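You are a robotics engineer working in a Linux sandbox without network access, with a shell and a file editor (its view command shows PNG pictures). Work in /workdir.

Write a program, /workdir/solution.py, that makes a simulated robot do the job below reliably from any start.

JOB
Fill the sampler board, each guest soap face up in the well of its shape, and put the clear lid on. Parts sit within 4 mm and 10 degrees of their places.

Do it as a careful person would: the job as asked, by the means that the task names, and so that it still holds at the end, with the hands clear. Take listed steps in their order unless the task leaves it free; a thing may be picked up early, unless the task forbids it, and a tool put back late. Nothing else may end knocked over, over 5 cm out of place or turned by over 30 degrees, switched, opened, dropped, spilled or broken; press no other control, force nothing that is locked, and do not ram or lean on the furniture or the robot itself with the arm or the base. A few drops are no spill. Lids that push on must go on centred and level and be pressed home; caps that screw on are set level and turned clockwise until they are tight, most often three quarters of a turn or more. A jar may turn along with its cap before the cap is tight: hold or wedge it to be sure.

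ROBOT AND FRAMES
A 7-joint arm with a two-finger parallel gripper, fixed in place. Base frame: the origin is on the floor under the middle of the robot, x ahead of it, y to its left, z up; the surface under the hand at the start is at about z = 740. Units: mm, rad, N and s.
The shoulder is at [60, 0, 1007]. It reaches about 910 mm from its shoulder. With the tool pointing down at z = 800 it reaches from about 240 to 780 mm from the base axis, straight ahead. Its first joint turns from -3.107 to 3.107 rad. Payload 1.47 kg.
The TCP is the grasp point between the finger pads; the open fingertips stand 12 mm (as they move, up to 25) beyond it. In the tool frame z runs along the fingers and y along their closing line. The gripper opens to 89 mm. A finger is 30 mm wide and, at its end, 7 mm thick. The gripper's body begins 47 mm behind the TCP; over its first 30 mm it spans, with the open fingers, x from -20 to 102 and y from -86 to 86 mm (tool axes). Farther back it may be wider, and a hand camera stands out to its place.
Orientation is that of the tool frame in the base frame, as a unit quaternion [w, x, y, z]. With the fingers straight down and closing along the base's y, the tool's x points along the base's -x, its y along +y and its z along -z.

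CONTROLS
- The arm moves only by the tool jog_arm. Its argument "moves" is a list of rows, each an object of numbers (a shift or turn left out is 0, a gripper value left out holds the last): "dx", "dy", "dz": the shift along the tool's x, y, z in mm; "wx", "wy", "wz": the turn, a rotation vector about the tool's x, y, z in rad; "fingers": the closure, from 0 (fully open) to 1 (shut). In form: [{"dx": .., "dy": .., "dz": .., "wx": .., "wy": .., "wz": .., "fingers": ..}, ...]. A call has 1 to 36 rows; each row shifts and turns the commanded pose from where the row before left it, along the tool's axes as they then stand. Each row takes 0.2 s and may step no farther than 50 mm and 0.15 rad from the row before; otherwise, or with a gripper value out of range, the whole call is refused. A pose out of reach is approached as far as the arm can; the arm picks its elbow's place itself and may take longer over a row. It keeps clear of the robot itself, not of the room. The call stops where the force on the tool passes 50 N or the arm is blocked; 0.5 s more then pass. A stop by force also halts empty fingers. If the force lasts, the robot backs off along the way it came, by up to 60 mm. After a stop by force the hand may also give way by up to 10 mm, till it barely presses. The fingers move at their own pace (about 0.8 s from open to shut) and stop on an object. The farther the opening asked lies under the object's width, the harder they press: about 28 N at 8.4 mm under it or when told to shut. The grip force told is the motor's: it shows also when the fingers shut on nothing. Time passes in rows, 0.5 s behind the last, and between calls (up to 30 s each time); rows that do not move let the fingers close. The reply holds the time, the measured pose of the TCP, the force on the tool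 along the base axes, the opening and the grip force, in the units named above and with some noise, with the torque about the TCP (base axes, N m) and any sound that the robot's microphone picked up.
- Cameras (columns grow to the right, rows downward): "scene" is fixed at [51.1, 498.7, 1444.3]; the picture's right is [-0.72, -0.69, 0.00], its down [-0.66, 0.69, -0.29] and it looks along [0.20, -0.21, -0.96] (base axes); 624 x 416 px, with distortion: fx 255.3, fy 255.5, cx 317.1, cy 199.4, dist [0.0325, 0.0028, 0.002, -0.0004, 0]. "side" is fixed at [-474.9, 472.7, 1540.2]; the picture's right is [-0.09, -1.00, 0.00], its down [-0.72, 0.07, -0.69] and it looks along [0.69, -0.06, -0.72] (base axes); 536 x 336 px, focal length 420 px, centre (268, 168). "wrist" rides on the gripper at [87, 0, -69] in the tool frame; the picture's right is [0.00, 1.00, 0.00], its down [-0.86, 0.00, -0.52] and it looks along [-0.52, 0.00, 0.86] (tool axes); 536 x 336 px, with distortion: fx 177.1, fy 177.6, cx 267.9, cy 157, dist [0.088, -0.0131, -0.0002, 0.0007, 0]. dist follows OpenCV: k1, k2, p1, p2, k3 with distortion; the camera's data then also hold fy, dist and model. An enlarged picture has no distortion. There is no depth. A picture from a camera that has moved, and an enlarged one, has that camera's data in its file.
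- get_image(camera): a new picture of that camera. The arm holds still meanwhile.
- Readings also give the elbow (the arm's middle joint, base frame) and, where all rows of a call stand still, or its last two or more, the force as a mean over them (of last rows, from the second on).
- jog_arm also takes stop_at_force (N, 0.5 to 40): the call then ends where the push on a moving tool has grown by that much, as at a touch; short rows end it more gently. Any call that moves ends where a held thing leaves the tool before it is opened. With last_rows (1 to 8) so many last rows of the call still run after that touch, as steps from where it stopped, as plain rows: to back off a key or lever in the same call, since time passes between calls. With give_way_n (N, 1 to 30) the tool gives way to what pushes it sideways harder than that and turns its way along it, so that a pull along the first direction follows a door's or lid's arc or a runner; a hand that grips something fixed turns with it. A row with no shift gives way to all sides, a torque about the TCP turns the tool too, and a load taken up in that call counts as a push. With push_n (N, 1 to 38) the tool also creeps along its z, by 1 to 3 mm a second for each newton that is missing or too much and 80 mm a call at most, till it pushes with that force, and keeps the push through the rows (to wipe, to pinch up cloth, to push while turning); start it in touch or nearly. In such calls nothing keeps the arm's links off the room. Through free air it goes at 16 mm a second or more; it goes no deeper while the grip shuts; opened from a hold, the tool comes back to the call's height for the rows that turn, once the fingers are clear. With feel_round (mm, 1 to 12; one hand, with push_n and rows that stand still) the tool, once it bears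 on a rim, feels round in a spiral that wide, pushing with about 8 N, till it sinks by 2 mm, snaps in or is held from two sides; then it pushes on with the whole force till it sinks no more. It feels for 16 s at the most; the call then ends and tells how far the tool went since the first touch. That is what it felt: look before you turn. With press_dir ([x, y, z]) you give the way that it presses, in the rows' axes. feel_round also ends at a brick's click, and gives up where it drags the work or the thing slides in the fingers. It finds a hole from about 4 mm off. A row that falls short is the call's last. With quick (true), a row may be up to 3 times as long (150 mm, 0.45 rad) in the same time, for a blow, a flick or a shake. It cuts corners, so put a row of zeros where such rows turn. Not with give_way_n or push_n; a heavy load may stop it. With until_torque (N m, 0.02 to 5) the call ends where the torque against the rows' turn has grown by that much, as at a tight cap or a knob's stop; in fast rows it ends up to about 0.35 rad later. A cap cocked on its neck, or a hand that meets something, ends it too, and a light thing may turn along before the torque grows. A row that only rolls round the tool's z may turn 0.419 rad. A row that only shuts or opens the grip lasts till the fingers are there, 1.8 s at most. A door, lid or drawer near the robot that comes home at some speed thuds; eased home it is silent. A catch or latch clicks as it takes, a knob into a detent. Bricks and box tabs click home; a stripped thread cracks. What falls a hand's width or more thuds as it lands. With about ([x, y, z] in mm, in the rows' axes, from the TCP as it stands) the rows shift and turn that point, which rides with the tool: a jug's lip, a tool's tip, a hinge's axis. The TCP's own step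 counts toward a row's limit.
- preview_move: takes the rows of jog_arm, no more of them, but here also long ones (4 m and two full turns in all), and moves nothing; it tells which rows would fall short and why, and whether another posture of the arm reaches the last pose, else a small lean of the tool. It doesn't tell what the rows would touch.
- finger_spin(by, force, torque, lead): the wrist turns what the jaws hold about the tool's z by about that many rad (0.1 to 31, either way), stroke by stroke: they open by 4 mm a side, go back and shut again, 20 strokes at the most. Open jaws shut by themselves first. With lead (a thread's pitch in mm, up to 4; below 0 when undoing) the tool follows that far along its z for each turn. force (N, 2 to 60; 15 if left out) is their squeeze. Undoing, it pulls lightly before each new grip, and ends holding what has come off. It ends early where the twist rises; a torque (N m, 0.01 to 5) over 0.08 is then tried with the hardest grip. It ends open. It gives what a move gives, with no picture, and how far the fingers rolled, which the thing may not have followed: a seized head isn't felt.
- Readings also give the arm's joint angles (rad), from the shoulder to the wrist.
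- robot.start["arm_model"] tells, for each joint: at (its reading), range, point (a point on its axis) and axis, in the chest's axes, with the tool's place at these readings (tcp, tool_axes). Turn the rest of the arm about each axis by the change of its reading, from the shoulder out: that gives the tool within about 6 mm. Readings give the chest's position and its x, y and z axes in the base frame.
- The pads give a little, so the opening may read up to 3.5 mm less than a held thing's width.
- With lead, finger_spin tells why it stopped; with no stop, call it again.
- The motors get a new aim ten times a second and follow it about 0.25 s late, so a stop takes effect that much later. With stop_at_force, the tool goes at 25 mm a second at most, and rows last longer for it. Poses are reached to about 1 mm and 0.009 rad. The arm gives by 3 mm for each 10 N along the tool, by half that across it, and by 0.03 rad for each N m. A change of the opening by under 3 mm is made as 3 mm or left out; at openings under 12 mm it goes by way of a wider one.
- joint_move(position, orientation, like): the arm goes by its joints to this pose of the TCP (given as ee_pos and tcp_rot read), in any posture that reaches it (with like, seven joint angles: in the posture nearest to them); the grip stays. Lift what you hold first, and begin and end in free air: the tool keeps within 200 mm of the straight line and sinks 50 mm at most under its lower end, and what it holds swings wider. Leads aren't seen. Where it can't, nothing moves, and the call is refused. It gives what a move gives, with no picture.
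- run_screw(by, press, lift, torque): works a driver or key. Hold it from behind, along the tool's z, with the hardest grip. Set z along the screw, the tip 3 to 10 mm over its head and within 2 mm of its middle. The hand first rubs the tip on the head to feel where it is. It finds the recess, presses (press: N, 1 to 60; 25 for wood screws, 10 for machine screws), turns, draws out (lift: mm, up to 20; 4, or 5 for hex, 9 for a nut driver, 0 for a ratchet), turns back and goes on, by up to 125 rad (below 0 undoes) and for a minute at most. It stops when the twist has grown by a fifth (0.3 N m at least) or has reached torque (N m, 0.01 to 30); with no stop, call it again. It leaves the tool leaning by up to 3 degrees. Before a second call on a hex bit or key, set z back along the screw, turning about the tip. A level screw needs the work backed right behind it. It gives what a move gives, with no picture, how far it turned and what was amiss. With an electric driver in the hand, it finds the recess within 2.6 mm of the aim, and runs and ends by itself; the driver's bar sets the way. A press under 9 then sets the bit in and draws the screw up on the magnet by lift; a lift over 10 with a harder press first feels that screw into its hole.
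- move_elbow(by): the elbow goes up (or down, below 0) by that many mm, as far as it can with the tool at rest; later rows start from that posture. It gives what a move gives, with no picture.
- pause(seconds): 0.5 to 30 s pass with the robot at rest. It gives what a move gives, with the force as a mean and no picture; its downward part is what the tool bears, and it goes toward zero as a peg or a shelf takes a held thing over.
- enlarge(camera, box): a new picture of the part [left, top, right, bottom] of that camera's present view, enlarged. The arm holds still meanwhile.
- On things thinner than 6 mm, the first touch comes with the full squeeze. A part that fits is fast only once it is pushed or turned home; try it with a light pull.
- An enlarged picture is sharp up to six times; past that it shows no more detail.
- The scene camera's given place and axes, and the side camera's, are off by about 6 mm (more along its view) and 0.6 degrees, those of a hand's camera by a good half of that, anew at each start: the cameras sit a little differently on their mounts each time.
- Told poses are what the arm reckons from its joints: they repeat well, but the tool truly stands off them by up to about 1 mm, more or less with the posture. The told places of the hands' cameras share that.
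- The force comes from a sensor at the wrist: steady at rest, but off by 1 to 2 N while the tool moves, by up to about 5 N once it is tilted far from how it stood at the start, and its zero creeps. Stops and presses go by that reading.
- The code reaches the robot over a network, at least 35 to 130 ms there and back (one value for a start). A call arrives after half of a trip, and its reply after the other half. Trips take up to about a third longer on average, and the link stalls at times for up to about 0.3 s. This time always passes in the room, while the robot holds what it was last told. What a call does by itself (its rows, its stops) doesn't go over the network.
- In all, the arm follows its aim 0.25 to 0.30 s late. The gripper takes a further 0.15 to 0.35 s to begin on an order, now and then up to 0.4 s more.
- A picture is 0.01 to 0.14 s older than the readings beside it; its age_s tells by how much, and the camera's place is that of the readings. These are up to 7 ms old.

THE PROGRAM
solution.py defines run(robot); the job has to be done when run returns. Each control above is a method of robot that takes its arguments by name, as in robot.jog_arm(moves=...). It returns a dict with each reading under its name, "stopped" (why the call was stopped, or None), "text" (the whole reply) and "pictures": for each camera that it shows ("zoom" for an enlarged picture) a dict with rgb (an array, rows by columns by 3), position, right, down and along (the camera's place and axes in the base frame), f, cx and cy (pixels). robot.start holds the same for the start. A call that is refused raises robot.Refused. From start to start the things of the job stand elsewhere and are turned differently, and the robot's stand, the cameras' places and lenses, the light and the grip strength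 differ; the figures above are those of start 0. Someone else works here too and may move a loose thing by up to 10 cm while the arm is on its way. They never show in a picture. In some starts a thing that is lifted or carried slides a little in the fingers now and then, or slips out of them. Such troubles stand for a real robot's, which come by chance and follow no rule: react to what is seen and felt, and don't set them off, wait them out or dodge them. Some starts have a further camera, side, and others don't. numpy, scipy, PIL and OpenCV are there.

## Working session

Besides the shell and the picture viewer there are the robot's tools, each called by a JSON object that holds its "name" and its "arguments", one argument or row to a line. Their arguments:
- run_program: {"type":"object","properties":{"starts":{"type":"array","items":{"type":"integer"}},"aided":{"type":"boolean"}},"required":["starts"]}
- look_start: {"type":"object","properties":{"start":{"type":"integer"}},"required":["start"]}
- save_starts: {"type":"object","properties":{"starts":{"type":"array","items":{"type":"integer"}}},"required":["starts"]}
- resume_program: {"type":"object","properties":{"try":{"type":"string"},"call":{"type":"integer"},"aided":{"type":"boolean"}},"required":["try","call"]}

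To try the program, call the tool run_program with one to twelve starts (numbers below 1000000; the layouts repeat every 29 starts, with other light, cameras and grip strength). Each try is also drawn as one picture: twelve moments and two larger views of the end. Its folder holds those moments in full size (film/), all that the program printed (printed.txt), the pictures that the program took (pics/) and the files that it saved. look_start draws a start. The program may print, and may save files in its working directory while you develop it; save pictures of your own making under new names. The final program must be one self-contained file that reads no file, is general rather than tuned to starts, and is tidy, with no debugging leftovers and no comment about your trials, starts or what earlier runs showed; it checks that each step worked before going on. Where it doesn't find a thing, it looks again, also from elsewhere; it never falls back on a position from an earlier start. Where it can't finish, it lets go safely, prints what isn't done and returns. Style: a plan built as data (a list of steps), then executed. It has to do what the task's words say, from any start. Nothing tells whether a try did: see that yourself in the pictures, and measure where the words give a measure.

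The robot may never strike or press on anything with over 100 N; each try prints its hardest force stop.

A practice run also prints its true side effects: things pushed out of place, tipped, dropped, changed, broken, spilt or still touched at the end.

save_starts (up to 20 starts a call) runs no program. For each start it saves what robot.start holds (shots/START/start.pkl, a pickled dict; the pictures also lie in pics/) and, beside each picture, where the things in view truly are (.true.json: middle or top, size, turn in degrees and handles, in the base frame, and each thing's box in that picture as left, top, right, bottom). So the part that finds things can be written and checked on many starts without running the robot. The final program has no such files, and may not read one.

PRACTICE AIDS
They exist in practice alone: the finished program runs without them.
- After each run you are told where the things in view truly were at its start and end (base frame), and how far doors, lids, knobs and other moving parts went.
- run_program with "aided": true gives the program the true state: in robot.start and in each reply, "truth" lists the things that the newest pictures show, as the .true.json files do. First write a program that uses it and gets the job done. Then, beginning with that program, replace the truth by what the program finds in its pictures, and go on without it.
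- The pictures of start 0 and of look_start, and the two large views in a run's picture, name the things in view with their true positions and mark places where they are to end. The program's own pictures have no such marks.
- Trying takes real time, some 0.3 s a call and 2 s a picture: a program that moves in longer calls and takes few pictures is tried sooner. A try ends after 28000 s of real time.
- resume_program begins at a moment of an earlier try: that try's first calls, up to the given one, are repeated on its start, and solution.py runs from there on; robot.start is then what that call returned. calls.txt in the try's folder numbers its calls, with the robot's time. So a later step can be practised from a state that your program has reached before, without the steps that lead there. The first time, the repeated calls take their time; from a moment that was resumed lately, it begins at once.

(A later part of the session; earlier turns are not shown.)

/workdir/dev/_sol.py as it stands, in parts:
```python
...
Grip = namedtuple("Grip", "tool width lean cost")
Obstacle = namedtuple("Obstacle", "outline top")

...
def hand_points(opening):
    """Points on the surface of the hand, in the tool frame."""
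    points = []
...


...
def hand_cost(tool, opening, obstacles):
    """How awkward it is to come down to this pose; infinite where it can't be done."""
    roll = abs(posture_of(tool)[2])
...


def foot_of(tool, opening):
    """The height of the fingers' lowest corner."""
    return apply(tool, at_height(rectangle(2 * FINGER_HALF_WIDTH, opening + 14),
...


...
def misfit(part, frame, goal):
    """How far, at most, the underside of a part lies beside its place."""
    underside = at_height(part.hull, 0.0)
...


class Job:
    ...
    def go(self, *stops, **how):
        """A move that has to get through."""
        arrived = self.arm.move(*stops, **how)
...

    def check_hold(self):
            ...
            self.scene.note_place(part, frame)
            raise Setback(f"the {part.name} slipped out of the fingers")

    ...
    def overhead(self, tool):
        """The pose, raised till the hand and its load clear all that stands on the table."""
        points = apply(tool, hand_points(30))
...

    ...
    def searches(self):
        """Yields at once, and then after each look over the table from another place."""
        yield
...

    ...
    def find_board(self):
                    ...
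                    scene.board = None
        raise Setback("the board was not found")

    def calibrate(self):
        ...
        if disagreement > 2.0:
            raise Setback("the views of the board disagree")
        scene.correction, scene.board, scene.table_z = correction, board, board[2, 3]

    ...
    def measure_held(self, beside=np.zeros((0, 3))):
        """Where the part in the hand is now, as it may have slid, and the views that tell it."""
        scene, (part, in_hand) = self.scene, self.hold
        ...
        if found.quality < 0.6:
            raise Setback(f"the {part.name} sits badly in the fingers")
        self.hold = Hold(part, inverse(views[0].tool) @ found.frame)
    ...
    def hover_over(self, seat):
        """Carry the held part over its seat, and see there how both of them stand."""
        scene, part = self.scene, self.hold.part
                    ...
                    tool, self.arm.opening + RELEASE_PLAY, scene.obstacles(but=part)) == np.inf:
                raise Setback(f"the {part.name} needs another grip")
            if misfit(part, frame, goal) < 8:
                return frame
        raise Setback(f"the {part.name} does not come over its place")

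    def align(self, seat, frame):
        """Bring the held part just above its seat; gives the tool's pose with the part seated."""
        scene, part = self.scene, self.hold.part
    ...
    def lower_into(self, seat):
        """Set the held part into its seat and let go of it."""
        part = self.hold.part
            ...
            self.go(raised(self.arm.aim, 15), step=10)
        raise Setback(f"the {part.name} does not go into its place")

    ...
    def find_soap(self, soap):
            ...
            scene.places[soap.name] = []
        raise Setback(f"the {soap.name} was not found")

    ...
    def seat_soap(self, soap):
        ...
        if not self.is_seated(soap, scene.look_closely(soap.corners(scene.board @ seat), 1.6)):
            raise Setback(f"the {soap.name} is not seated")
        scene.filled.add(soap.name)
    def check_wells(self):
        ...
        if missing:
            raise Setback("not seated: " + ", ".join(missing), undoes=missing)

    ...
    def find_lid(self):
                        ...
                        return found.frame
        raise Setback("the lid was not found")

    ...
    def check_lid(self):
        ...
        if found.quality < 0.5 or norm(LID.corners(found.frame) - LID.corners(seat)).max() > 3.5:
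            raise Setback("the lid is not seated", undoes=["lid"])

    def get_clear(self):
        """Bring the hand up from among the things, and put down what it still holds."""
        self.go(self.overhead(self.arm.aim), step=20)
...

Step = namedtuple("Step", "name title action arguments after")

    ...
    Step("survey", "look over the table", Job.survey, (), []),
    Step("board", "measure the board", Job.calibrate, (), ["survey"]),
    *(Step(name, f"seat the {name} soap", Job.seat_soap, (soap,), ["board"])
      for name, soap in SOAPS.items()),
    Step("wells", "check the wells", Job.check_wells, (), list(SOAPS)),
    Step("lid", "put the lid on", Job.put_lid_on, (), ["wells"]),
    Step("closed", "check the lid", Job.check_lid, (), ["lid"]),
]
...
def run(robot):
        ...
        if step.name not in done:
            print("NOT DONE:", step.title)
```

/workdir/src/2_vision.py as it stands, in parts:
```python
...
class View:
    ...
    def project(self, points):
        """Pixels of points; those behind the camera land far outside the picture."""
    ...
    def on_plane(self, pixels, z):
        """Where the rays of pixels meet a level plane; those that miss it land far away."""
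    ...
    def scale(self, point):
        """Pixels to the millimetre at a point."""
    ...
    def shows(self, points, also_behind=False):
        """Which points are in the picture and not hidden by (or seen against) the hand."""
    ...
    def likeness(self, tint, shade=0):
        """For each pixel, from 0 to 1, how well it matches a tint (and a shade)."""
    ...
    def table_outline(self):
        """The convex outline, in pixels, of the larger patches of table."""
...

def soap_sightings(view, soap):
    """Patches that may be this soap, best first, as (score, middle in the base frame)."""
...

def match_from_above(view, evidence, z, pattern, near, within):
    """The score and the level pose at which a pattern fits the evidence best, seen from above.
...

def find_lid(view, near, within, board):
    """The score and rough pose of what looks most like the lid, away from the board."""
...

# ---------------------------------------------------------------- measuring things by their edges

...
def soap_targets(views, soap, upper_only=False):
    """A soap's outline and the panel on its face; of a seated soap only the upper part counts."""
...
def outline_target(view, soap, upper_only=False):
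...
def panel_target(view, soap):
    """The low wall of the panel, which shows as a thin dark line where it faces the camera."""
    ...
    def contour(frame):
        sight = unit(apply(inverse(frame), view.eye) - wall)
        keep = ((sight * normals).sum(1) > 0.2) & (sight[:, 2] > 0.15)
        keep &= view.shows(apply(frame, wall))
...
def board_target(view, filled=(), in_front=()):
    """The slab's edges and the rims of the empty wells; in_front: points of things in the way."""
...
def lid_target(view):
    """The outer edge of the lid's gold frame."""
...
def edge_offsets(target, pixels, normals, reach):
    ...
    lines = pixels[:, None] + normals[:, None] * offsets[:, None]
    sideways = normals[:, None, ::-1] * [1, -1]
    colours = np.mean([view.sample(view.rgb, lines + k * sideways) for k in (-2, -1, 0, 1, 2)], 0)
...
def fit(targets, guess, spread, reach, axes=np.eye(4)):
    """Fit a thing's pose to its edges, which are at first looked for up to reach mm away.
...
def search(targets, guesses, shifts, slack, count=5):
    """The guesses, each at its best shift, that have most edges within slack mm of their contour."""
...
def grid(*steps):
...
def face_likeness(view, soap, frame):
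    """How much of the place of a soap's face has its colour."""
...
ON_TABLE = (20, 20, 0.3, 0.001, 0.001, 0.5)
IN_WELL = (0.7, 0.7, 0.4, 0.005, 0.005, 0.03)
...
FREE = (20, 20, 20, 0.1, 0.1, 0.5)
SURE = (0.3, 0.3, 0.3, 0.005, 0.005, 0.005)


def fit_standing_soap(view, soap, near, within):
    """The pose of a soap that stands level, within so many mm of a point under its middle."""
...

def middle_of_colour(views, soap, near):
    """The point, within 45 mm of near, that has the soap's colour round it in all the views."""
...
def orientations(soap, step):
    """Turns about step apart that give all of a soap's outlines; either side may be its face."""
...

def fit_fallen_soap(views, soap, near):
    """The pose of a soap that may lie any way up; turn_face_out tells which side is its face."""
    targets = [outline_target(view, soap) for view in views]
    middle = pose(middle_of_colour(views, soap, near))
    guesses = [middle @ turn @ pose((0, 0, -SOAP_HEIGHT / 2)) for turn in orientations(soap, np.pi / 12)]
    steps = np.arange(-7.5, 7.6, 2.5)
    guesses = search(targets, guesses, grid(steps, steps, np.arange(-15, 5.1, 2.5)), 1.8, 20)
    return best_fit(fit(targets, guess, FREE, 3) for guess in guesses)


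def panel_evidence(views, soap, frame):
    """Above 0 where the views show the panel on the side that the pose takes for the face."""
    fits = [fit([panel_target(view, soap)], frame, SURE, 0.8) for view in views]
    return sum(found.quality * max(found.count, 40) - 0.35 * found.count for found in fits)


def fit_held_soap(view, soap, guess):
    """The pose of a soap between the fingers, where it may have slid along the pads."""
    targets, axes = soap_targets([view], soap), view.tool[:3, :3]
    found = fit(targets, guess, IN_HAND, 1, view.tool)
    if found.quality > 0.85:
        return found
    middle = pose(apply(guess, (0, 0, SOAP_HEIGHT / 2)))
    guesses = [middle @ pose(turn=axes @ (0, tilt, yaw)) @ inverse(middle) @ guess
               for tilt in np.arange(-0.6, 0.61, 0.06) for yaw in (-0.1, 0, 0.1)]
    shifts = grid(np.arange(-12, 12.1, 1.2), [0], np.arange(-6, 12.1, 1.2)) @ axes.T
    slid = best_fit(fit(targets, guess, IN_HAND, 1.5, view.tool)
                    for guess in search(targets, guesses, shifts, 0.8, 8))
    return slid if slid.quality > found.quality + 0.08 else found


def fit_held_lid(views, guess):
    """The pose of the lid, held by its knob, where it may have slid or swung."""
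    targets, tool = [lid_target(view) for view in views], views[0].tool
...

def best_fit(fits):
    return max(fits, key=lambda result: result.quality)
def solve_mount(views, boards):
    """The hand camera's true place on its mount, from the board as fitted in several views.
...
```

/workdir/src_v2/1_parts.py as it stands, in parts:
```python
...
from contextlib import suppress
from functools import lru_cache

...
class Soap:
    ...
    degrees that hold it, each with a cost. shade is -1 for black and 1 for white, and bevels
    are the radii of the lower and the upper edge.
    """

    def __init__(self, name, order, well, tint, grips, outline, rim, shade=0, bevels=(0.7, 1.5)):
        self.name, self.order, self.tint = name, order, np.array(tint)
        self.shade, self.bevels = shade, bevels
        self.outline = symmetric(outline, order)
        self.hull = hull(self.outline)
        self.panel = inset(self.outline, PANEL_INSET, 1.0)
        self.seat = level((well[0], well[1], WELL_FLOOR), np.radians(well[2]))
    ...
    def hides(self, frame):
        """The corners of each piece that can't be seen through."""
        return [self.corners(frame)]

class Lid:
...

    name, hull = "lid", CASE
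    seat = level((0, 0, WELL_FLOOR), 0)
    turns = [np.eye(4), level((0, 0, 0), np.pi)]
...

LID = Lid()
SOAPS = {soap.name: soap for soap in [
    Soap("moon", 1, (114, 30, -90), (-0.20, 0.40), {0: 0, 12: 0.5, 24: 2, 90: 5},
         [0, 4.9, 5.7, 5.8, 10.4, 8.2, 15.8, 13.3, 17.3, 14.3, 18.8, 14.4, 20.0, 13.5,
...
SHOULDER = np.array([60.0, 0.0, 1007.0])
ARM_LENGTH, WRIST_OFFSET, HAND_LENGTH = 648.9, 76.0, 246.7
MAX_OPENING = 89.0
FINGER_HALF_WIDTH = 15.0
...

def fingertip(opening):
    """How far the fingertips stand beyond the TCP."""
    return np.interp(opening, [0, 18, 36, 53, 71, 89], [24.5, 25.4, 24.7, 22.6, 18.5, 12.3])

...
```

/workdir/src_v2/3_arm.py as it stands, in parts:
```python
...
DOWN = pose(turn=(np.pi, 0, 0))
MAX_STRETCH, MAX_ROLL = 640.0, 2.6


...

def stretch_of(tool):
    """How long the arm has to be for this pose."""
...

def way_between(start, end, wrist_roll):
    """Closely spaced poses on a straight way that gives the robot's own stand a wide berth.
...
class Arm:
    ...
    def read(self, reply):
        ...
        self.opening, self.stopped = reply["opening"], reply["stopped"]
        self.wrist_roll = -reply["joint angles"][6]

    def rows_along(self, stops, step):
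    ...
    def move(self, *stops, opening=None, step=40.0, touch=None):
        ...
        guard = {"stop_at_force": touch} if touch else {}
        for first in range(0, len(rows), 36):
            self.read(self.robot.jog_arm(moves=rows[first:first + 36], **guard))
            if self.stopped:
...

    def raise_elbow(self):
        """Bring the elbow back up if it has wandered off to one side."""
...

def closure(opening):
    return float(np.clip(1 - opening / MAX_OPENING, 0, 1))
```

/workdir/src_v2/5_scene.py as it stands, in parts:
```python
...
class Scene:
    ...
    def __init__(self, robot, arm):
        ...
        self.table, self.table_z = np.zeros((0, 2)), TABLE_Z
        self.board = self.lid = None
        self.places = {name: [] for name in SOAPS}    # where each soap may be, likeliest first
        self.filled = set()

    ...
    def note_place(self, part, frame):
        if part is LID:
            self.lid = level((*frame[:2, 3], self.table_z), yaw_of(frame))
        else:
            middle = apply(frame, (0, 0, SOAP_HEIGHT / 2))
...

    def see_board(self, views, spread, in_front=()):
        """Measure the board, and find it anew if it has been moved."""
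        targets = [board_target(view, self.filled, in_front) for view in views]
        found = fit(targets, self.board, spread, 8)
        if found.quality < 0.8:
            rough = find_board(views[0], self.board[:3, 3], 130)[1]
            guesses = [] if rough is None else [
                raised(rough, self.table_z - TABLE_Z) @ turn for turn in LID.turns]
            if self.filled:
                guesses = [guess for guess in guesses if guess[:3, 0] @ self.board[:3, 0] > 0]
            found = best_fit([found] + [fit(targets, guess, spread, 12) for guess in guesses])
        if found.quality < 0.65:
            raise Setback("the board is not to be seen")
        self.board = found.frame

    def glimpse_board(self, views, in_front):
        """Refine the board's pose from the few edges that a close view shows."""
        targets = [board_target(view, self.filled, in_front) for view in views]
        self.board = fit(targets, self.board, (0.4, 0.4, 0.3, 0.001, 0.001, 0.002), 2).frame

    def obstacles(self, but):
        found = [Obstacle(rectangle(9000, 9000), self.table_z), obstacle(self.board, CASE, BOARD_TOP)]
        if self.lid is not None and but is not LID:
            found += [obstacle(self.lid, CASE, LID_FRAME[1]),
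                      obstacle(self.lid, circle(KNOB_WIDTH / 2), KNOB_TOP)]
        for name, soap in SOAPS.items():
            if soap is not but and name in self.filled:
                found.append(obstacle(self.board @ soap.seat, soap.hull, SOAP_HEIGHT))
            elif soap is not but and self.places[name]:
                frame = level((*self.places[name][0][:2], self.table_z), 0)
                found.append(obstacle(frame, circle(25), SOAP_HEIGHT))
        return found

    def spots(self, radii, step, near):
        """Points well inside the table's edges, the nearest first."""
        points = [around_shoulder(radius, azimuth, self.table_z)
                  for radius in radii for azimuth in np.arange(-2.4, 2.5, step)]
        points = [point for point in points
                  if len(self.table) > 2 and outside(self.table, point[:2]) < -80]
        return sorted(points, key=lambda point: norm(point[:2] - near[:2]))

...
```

View /workdir/v/a.png

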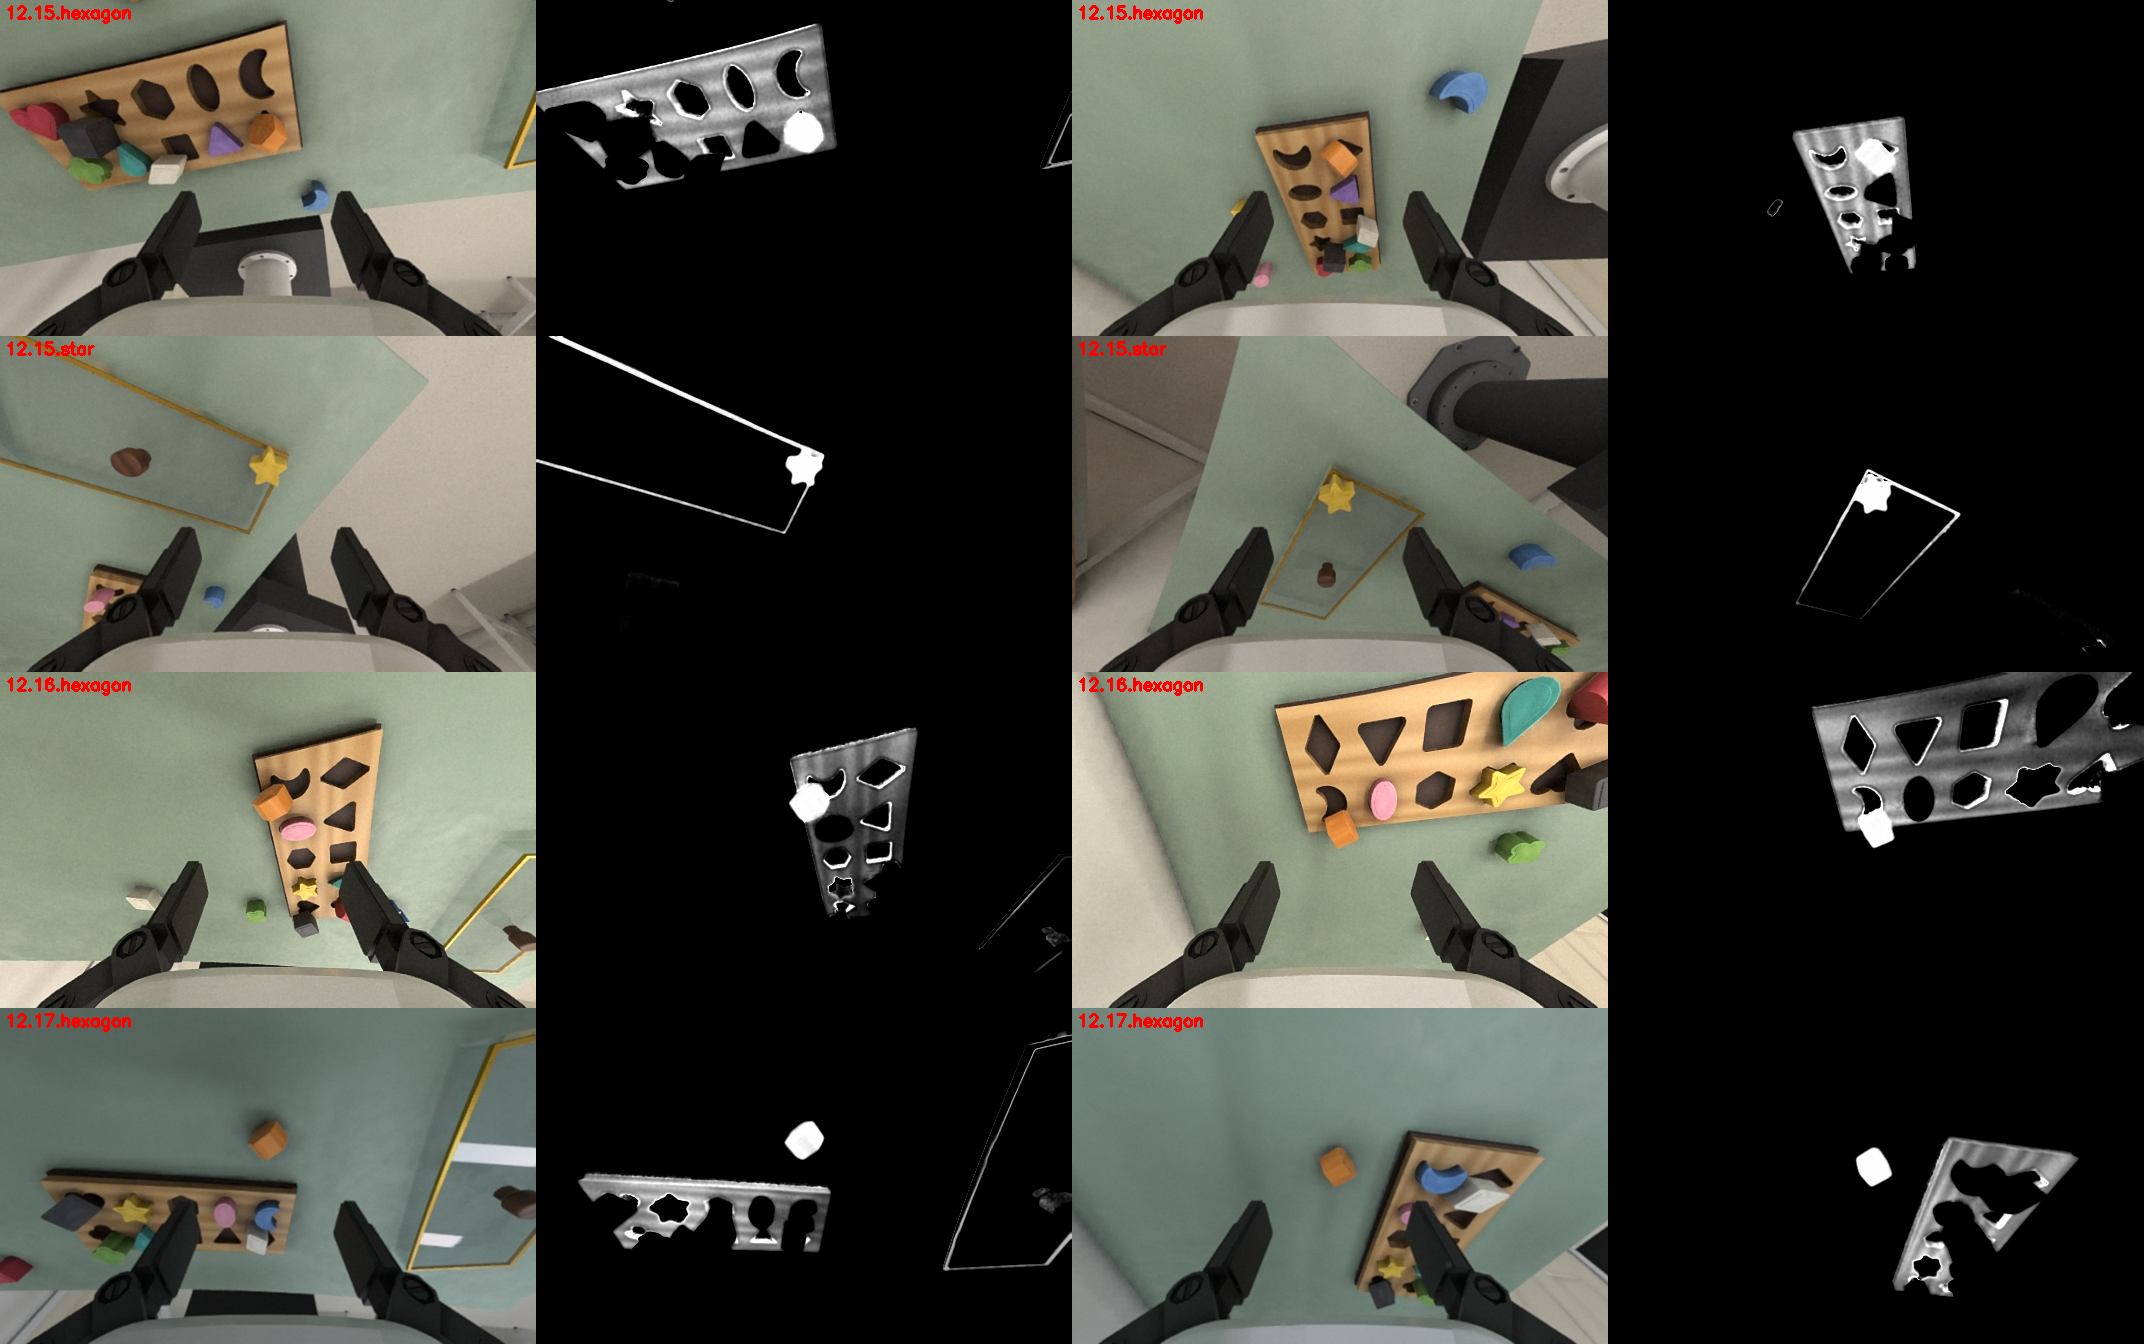

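```bash
cd /workdir && grep -h "find_lid\|check_lid" runs/010_start*/printed.txt | cut -c1-120; python3 - <<'EOF'
s=open('src/1_parts.py').read()
s=s.replace('''    are the radii of the lower and the upper edge.
    """

    def __init__''','''    are the radii of the lower and the upper edge.
    """

    tip_height, least_tip_height = 13.0, 3.5     # of the fingertips, in a grip from above
    play = 10.0                                  # how much wider the fingers open to take it

    def __init__''')
s=s.replace("        self.hull = hull(self.outline)\n","        self.hull = self.handle = hull(self.outline)\n")
s=s.replace('''    name, hull = "lid", CASE
''','''    name, hull, handle = "lid", CASE, circle(KNOB_WIDTH / 2)
    grips = {0: 0, 30: 1, 150: 1, 60: 2, 120: 2, 90: 2}
    tip_height, least_tip_height, play = LID_FRAME[1] + 6, LID_FRAME[1] + 5, 16.0
''')
s=s.replace('''        """The corners of each piece that can't be seen through."""
        knob = np.vstack([at_height(circle(KNOB_WIDTH / 2), z) for z in (LID_FRAME[1], KNOB_TOP)])''','''        """The corners of each piece that can't be seen through, the handle first."""
        knob = np.vstack([at_height(self.handle, z) for z in (LID_FRAME[1], KNOB_TOP)])''')
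s=s.replace("LID = Lid()\n","LID = Lid()\nTURNED_OVER = pose((0, 0, SOAP_HEIGHT), (0, np.pi, 0))     # leaves a soap's outline as it is\n")
s=s.replace("ARM_LENGTH, WRIST_OFFSET, HAND_LENGTH = 648.9, 76.0, 246.7\n","""UPPER_ARM, FOREARM, WRIST_OFFSET, HAND_LENGTH = 297.7, 351.2, 76.0, 246.7
FOREARM_DROOP = 0.2225        # of the forearm's own axis, under the line from elbow to wrist
""")
s=s.replace("""

def fingertip(opening):""","""CAMERA_AND_WRIST = np.array([[(36, -45, -110), (108, 45, -47)], [(-115, -60, -290), (50, 60, -205)]])


def fingertip(opening):""")
open('src/1_parts.py','w').write(s)

s=open('src/2_vision.py').read()
old=s[s.index("def soap_sightings("):s.index("def match_from_above(")]
new='''def patches_of(likeness):
    """Patches of a colour; a second, stricter pass parts them from the wood and the lid's frame."""
    for least, width in ((0.5, 3), (0.9, 9)):
        mask = cv2.morphologyEx(np.uint8(likeness > least), cv2.MORPH_OPEN, np.ones((width, width)))
        count, labels, stats, middles = cv2.connectedComponentsWithStats(mask)
        for label in range(1, count):
            yield labels == label, stats[label, cv2.CC_STAT_AREA], max(stats[label, 2:4]), middles[label]


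def soap_sightings(view, soap):
    """Patches that may be this soap, best first, as (score, middle in the base frame)."""
    table = view.table_outline()
    if table is None:
        return []
    ground = view.table | (view.likeness(WOOD_TINT) > 0.5)
    sightings = []
    for patch, area, span, pixel in patches_of(view.likeness(soap.tint, soap.shade)):
        middle = view.on_plane(pixel, TABLE_Z + SOAP_HEIGHT / 2)[0]
        if outside(table, pixel) > 2 or radius_of(middle) > 950:
            continue
        figures = [view.project(soap.corners(level((*middle[:2], TABLE_Z), yaw))) for yaw in (0, 1, 2)]
        expected = max(np.mean([cv2.contourArea(np.float32(hull(f))) for f in figures]), 1.0)
        size = area / expected
        if not 0.2 < size < 1.7 or span > 2.2 * np.sqrt(expected) or not view.shows(middle, True):
            continue
        distance = ndimage.distance_transform_edt(~patch)
        free = ground[(distance > 2) & (distance < 3 + 0.25 * np.sqrt(expected))].mean()
        score = min(size / 0.7, 1.0, 1.2 / size) * (free if soap.shade else 0.6 + 0.4 * free)
        if score > 0.3:
            sightings.append((score, middle))
    return sorted(sightings, key=first, reverse=True)


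'''
s=s.replace(old,new)
old=s[s.index("def find_lid("):s.index("# ---------------------------------------------------------------- measuring things")]
new='''def find_lid(view, near, within, board, lift=0.0):
    """The score and rough pose of what looks most like the lid, if it lay lift above the table."""
    def pattern(points):
        off_frame = np.abs(outside(CASE, points) + 2.5)
        return 1.0 * (off_frame < 5) - ((off_frame > 9) & (off_frame < 19))

    gold = np.clip((view.tint[..., 0] - view.tint[..., 1] - 0.08) / 0.3, 0, 1)
    if board is not None:
        around = along_edges(rectangle(340, 170), 10)[0]
        on_board = view.mask([view.project(apply(board, at_height(around, WELL_FLOOR)))])
        gold = np.where(on_board, np.clip((-view.tint[..., 1] - 0.35) / 0.15, 0, 1), gold)
    score, frame = match_from_above(view, gold, TABLE_Z + LID_FRAME[1] + lift, pattern, near, within)
    return score, None if frame is None else raised(frame, lift)


'''
s=s.replace(old,new)
old=s[s.index("def fit_fallen_soap("):s.index("def fit_held_soap(")]
new='''def fit_fallen_soap(views, soap, near):
    """The pose of a soap that may lie any way up, on the table or on other things."""
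    targets = [outline_target(view, soap) for view in views]
    middle = pose(middle_of_colour(views, soap, near))
    guesses = [middle @ turn @ pose((0, 0, -SOAP_HEIGHT / 2))
               for turn in orientations(soap, np.pi / 12)]
    steps = np.arange(-7.5, 7.6, 2.5)
    guesses = search(targets, guesses, grid(steps, steps, np.arange(-15, 5.1, 2.5)), 1.8, 20)
    found = best_fit(fit(targets, guess, FREE, 3) for guess in guesses)
    frame = max((found.frame, found.frame @ TURNED_OVER),
                key=lambda frame: sum(panel_evidence(view, soap, frame) for view in views))
    return found._replace(frame=frame)


def panel_evidence(view, soap, frame):
    """Above 0 where the view shows the panel on the side that the pose takes for the face."""
    frame = fit([outline_target(view, soap)], frame, (1, 1, 1, 0.01, 0.01, 0.01), 1.5).frame
    found = fit([panel_target(view, soap)], frame, (0.05, 0.05, 0.05, 0.001, 0.001, 0.001), 0)
    return found.quality * max(found.count, 40) - 0.35 * found.count


def fit_soap_again(view, soap, guess):
    """The pose of a soap at rest that was measured before, if from farther away."""
    targets, steps = soap_targets([view], soap), np.arange(-6, 6.1, 1.5)
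    found = fit(targets, guess, ON_TABLE, 1.5)
    if found.quality > 0.85:
        return found
    guesses = [nudged(guess, np.r_[np.zeros(5), yaw]) for yaw in (-0.2, -0.1, 0, 0.1, 0.2)]
    guesses = search(targets, guesses, grid(steps, steps, [0]), 1.0, 3)
    return best_fit([found] + [fit(targets, guess, ON_TABLE, 2) for guess in guesses])


'''
s=s.replace(old,new)
s=s.replace("SURE = (0.3, 0.3, 0.3, 0.005, 0.005, 0.005)\n","")
s=s.replace("(sight[:, 2] > 0.15)","(sight[:, 2] > 0.18)")
s=s.replace('''def best_fit(fits):''','''def fit_fallen_lid(views, guesses):
    """The pose of a lid that may lie askew on the board."""
    targets, top = [lid_target(view) for view in views], pose((0, 0, LID_FRAME[1]))
    tilts = [(0, 0, 0), (0.15, 0, 0), (-0.15, 0, 0), (0, 0.08, 0), (0, -0.08, 0)]
    found = best_fit(fit(targets, guess @ top @ pose(turn=tilt) @ inverse(top), FREE, 20)
                     for guess in guesses for tilt in tilts)
    return fit(targets, found.frame, FREE, 5)


def best_fit(fits):''')
open('src/2_vision.py','w').write(s)

s=open('src/3_arm.py').read()
old=s[s.index("def stretch_of("):s.index("def way_between(")]
new='''def arm_for(tool):
    """How long the arm is for this pose with its elbow up, and how the wrist bends and rolls."""
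    axis = tool[:3, 2]
    flange = tool[:3, 3] - HAND_LENGTH * axis - SHOULDER
    forearm = unit(flange * [1, 1, 0])
    for _ in range(3):
        offset = unit(forearm - axis * (forearm @ axis))
        wrist = flange - WRIST_OFFSET * offset
        stretch = norm(wrist)
        fold = (stretch ** 2 + FOREARM ** 2 - UPPER_ARM ** 2) / (2 * stretch * FOREARM)
        pitch = np.arcsin(wrist[2] / stretch) - np.arccos(np.clip(fold, -1, 1)) - FOREARM_DROOP
        forearm = np.r_[unit(wrist[:2]) * np.cos(pitch), np.sin(pitch)]
    return Reach(stretch, np.arccos(forearm @ axis),
                 np.arctan2(offset @ tool[:3, 1], offset @ tool[:3, 0]))


def is_cramped(tool):
    return min(radius_of(tool[:3, 3]), radius_of(tool[:3, 3] - HAND_LENGTH * tool[:3, 2])) < 190


def within_reach(tool):
    """The pose, shifted toward or away from the shoulder as far as the arm needs it."""
    outward = pose(around_shoulder(4.0, azimuth_of(tool[:3, 3]), SHOULDER[2]) - SHOULDER)
    while arm_for(tool).stretch > MAX_STRETCH and not is_cramped(tool):
        tool = inverse(outward) @ tool
    while is_cramped(tool):
        tool = outward @ tool
    return tool


def viewpoint(point, distance, roll, lean, slant):
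    """A pose whose camera sees the point from that distance and slant off the vertical."""
    heading = azimuth_of(point) + roll
    eye = point + distance * np.r_[turned([np.sin(slant), 0], heading), np.cos(slant)]
    return tool_pose(eye, heading, lean) @ pose(-CAMERA_MOUNT[:3, 3])


'''
s=s.replace(old,new)
s=s.replace("MAX_STRETCH, MAX_ROLL = 640.0, 2.6\n","MAX_STRETCH = 644.0\nReach = namedtuple(\"Reach\", \"stretch bend roll\")\n")
s=s.replace('''        self.wrist_roll = -reply["joint angles"][6]
''','''        self.twist, self.wrist_roll = abs(reply["joint angles"][2]), -reply["joint angles"][6]
''')
old=s[s.index("    def raise_elbow("):s.index("def closure(")]
new='''    def untwist(self, tool):
        """Go by the joints to an upright pose in free air, in the posture with the elbow up."""
        x, y, z, w = map(float, Rotation.from_matrix(tool[:3, :3]).as_quat())
        like = [float(azimuth_of(tool[:3, 3])), 0.3, 0.0, 1.7, 0.0, 1.1, 0.0]
        self.read(self.robot.joint_move(
            position=tool[:3, 3].tolist(), orientation=[w, x, y, z], like=like))
        self.aim = self.tool


'''
s=s.replace(old,new)
s=s.replace("""        for first in range(0, len(rows), 36):
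            self.read(self.robot.jog_arm(moves=rows[first:first + 36], **guard))""","""        for sent in range(0, len(rows), 36):
            self.read(self.robot.jog_arm(moves=rows[sent:sent + 36], **guard))""")
open('src/3_arm.py','w').write(s)
EOF
cat > src/4_plan.py <<'EOF'


# ---------------------------------------------------------------- choosing a grip

# tool is the tool's pose in the part's frame, and rest the part's pose as this grip puts it down.
Grip = namedtuple("Grip", "tool width cost rest")
Move = namedtuple("Move", "cost grip seat stop")     # ends in a seat or at a stop on the table
NO_MOVE = Move(np.inf, None, None, None)
Obstacle = namedtuple("Obstacle", "outline top")

TIP_MARGIN = 1.5       # kept between the fingertips and the board
RELEASE_PLAY = 5.0
LIFT = 65.0
MAX_LEAN = {"camera up": 1.0, "camera down": 0.55, "sideways": 0.85}


def obstacle(frame, outline, height):
    return Obstacle(apply(frame, at_height(outline, 0.0))[:, :2], frame[2, 3] + height)


@lru_cache(maxsize=None)
def hand_points(opening):
    """Points on the surface of the hand, in the tool frame."""
    points = []
    for low, high in np.vstack([hand_boxes(opening), CAMERA_AND_WRIST]):
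        counts = np.clip(np.ceil((high - low) / 4) + 1, 2, 9).astype(int)
        box = grid(*map(np.linspace, low, high, counts))
        points.append(box[((box == low) | (box == high)).any(1)])
    return np.vstack(points)


def clearance(tool, opening, obstacles):
    """The least distance between the hand and the obstacles, up to 10 mm."""
    points = apply(tool, hand_points(round(opening)))
    least = 10.0
    for outline, top in obstacles:
        low = points[points[:, 2] < top + least]
        if len(low):
            least = min(least, np.maximum(outside(outline, low[:, :2]), low[:, 2] - top).min())
    return least


def foot_of(tool, opening):
    """The height of the fingers' lowest corner."""
    tips = at_height(rectangle(2 * FINGER_HALF_WIDTH, opening + 14), fingertip(opening))
    return apply(tool, tips)[:, 2].min()


def release_height(tool, width):
    """How far above the well's floor a part has to be let go; tool is in the part's frame."""
    return max(SINK + TIP_MARGIN - foot_of(tool, width), 0.0)


def closing_lines(part):
    """For each way to pinch a part's outline: the tool's heading, the middle, width and cost."""
    for degrees, cost in part.grips.items():
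        for heading in np.radians([degrees + 90, degrees - 90]):
            x, y = turned(part.handle, -heading).T
            touching = [x[y < y.min() + 0.4], x[y > y.max() - 0.4]]
            middle = (max(map(min, touching)) + min(map(max, touching))) / 2
            yield heading, turned([middle, (y.min() + y.max()) / 2], heading), np.ptp(y), cost


@lru_cache(maxsize=None)
def upright_grips(part):
    """The grips from above the face, upright or leaning for more reach."""
    grips, pivot = [], part.tip_height + 4
    for heading, centre, width, cost in closing_lines(part):
        for lean in np.arange(0, 0.91, 0.075):
            dip = FINGER_HALF_WIDTH * np.sin(lean)
            beyond = (pivot - max(part.tip_height, part.least_tip_height + dip)) / np.cos(lean)
            tool = tool_pose((*centre, pivot), heading, lean)
            grips.append(Grip(tool @ pose((0, 0, beyond - fingertip(width))), width, cost, np.eye(4)))
    return grips


@lru_cache(maxsize=None)
def righting_grips(soap):
    """The grips from all sides, for a soap that has fallen over or lies in a tight place."""
    grips, half = [], SOAP_HEIGHT / 2
    for heading, centre, width, cost in closing_lines(soap):
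        for lean in np.arange(-np.pi, np.pi, np.pi / 18):
            for overlap, aside in grid([8, 13], [-7, 0, 7]):
                beyond = overlap - half * abs(np.cos(lean))
                tool = tool_pose((*centre, half), heading, lean) @ pose((aside, 0, beyond))
                limit = MAX_LEAN["camera up" if lean > 0 else "camera down"]
                grips.append(righting(soap, tool, width, limit,
                                      cost / 2 + abs(aside) / 5 + (13 - overlap) / 3))
    for heading, side, beyond in grid(np.arange(24) * np.pi / 12, [-1, 1], [-8, -3, 2]):
        tool = tool_pose((0, 0, half), heading) @ pose(turn=(side * np.pi / 2, 0, 0))
        grips.append(righting(soap, tool @ pose((0, 0, beyond)), SOAP_HEIGHT + 0.6,
                              MAX_LEAN["sideways"], (2 - beyond) / 3))
    return grips


def righting(soap, tips, width, limit, cost):
    """The grip with the fingertips there, which puts the soap down as nearly face up as it can.

    Let go at a tilt under 0.75 rad a soap settles face up; from more it comes to lie on its side.
    """
    tool = tips @ pose((0, 0, -fingertip(width)))
    tilt = max(np.pi - tilt_of(tool) - limit, 0.0)
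    rest = pose(turn=tilt * unit(np.cross(tool[:3, 2] + 1e-9 * tool[:3, 0], (0, 0, -1))))
    rest = raised(rest, -soap.corners(rest)[:, 2].min())
    drop = max(2 - apply(rest @ tool, hand_points(round(width + RELEASE_PLAY)))[:, 2].min(), 0)
    cost += drop + np.interp(tilt, [0, 0.75, 0.8, 1.9, 2.0], [0, 5, 25, 27, 50])
    return Grip(tool, width, cost, raised(rest, drop))


class Planner:
    """Chooses how to move one part among the obstacles; shunned are tool poses that failed."""

    def __init__(self, part, board, obstacles, shunned):
        self.part, self.board, self.obstacles, self.shunned = part, board, obstacles, shunned

    def hand_cost(self, tool, opening):
        """How awkward it is to come down to this pose; infinite where it can't be done."""
        tilt = np.pi - tilt_of(tool)
        if tilt > 1.1 or is_cramped(tool):
            return np.inf
        stretch, bend, roll = arm_for(tool)
        stretch = max(stretch, arm_for(raised(tool, LIFT)).stretch)
        swing = abs(roll - posture_of(tool)[2])
        if stretch > MAX_STRETCH or abs(roll) > 2.8 or not 0.3 < bend < 2.3 or swing > 1.3:
            return np.inf
        room = clearance(tool, opening, self.obstacles)
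        strains = np.maximum([(stretch - 630) / 7, (abs(roll) - 2.5) * 10, (0.5 - bend) * 8,
                              (swing - 0.6) * 3, (4 - room) * 0.55], 0)
        failures = sum(norm(off[:2]) < 30 and norm(off[3:]) < 0.35
                       for off in (difference(tool, other) for other in self.shunned))
        cost = 3 * tilt + 5 * tilt ** 2 + 0.15 * roll ** 2 + strains @ strains + 4 * failures
        return cost if room > -3 else np.inf

    def pick_cost(self, frame, grip):
        return self.hand_cost(frame @ grip.tool, grip.width + self.part.play)

    def seat_cost(self, seat, tool, width):
        """The cost of seating the part, held with the tool there in its frame."""
        height = release_height(tool, width)
        if height > SINK - 1.5:
            return np.inf
        return self.hand_cost(raised(self.board @ seat, height) @ tool, width + RELEASE_PLAY)

    @cached_property
    def seatings(self):
        """For each grip that can seat the part, the best way to do it."""
        seats = [self.part.seat @ turn for turn in self.part.turns]
        moves = [min((Move(grip.cost + self.seat_cost(seat, grip.tool, grip.width), grip, seat, None)
                      for seat in seats), key=first)
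                 for grip in upright_grips(self.part) if np.pi - tilt_of(grip.tool) < 0.5]
        return [move for move in moves if move.cost < np.inf]

    def transfer(self, frame):
        """The best way from where the part lies straight to its seat."""
        return min((move._replace(cost=move.cost + self.pick_cost(frame, move.grip))
                    for move in self.seatings), key=first, default=NO_MOVE)

    def put_down(self, grips, spot):
        """The best way on to the seat by a stop at this spot, of grips that come with a cost."""
        moves = []
        for yaw in np.arange(0, 2 * np.pi, np.pi / 9):
            onward = min(self.transfer(level(spot, yaw)).cost, 50)
            for cost, grip in grips:
                stop = level(spot, yaw) @ grip.rest
                moves.append(Move(cost + self.pick_cost(stop, grip) + onward, grip, None, stop))
        return min(moves, key=first, default=NO_MOVE)

    def detour(self, frame, spot, grips):
        """The best way by a stop at this spot."""
        picks = [(grip.cost + self.pick_cost(frame, grip), grip) for grip in grips]
        picks = [pick for pick in picks if pick[0] < np.inf]
        picks.sort(key=lambda pick: pick[0] + 6 * (np.pi - tilt_of(pick[1].rest @ pick[1].tool)))
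        return self.put_down(picks[:20], spot)

    def best_move(self, frame, spot):
        """Straight to the seat, unless a stop at the spot makes things much easier."""
        direct = self.transfer(frame)
        if direct.cost < 4:
            return direct
        detour = self.detour(frame, spot, upright_grips(self.part))
        if self.part is not LID and (tilt_of(frame) > 0.1 or min(direct.cost, detour.cost) > 15):
            detour = min(detour, self.detour(frame, spot, righting_grips(self.part)), key=first)
        return detour if detour.cost + 2.5 < direct.cost else direct
EOF
sed -i 's/^from functools import lru_cache/from functools import cached_property, lru_cache/' src/1_parts.py
python3 - <<'EOF'
s=open('/workdir/src/5_scene.py').read()
s=s.replace('''        self.board = self.lid = None
''','''        self.board = self.lid = None
        self.board_way = np.zeros(3)                  # of the board's length, as last measured
''')
s=s.replace('''        if part is LID:
            self.lid = level((*frame[:2, 3], self.table_z), yaw_of(frame))
''','''        if part is LID:
            self.lid = level((*frame[:2, 3], self.table_z), yaw_of(frame))
''')
old=s[s.index("    def see_board("):]
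new='''    def see_board(self, views, spread, in_front=()):
        """Measure the board, and find it anew if it has been moved."""
        targets = [board_target(view, self.filled, in_front) for view in views]
        fits = [fit(targets, self.board, spread, 8)]
        if fits[0].quality < 0.8 or self.board[:3, 0] @ self.board_way <= 0:
            rough = find_board(views[0], self.board[:3, 3], 130)[1]
            fits += [fit(targets, raised(rough, self.table_z - TABLE_Z) @ turn, spread, 12)
                     for turn in LID.turns if rough is not None]
        if self.filled:
            fits = [found for found in fits if found.frame[:3, 0] @ self.board_way > 0]
        if not fits or best_fit(fits).quality < 0.65:
            raise Setback("the board is not to be seen", undoes=["board"])
        self.board = best_fit(fits).frame
        self.board_way = self.board[:3, 0]

    def glimpse_board(self, views, in_front=()):
        """Refine the board's pose from the few edges that a close view shows."""
        targets = [board_target(view, self.filled, in_front) for view in views]
        self.board = fit(targets, self.board, (0.4, 0.4, 0.3, 0.001, 0.001, 0.002), 2).frame

    def shows_seated(self, view, soap):
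        seat = self.board @ soap.seat
        found = fit(soap_targets([view], soap, upper_only=True), seat, IN_WELL, 1.5)
        return (found.quality > 0.65 and norm(found.frame[:3, 3] - seat[:3, 3]) < 2.5
                and face_likeness(view, soap, found.frame) > 0.2)

    def obstacles(self, but):
        """The table, and then all that stands on it."""
        found = [Obstacle(rectangle(9000, 9000), self.table_z),
                 obstacle(self.board, CASE, WELL_FLOOR), obstacle(self.board, SLAB, BOARD_TOP)]
        if self.lid is not None and but is not LID:
            found += [obstacle(self.lid, CASE, LID_FRAME[1]), obstacle(self.lid, LID.handle, KNOB_TOP)]
        for name, soap in SOAPS.items():
            if soap is not but and name in self.filled:
                found.append(obstacle(self.board @ soap.seat, soap.hull, SOAP_HEIGHT))
            elif soap is not but and self.places[name]:
                frame = level((*self.places[name][0][:2], self.table_z), 0)
                found.append(obstacle(frame, circle(25), SOAP_HEIGHT))
        return found

    def spots(self, radii, step, near):
        """Points on the table, the nearest first, each with its distance from the table's edge."""
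        points = [around_shoulder(radius, azimuth, self.table_z)
                  for radius in radii for azimuth in np.arange(-2.4, 2.5, step)]
        points.sort(key=lambda point: norm(point[:2] - near[:2]))
        if len(self.table) < 3:
            return [(0.0, point) for point in points]
        spots = [(-outside(self.table, point[:2]), point) for point in points]
        return [spot for spot in spots if spot[0] >= min(80, max(spots, key=first)[0])]

    def free_spot(self, part, near):
        """A handy place with room all round it, well inside the table's edges."""
        def room(inside, point):
            gaps = [outside(thing.outline, point[:2]) for thing in things]
            return min(norm(part.hull).max() + 60, *gaps, inside - (0 if part is LID else 120))

        things = self.obstacles(but=part)[1:]
        return max(self.spots(range(400, 641, 40), 0.07, near), key=lambda spot: room(*spot))[1]
'''
s=s.replace(old,new)
open('/workdir/src/5_scene.py','w').write(s)
EOF
cat > src/6_job.py <<'EOF'


# ---------------------------------------------------------------- the job

Hold = namedtuple("Hold", "part grip in_hand")

TOUCH = 4.0
GAP = 3.5                           # above the board's top, for the last look
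CALIBRATION_VIEWS = [(300, 0, 0, 0.2), (240, 1.4, 0, 0.2), (270, 1.3, -0.3, 0.75),
                     (240, -1.3, 0.4, 0), (240, -1.7, 0, 0.2)]   # distance, roll, lean, slant


def misfit(part, frame, goal):
    """How far, at most, the underside of a part lies beside its place."""
    underside = at_height(part.hull, 0.0)
    return norm((apply(frame, underside) - apply(goal, underside))[:, :2]).max()


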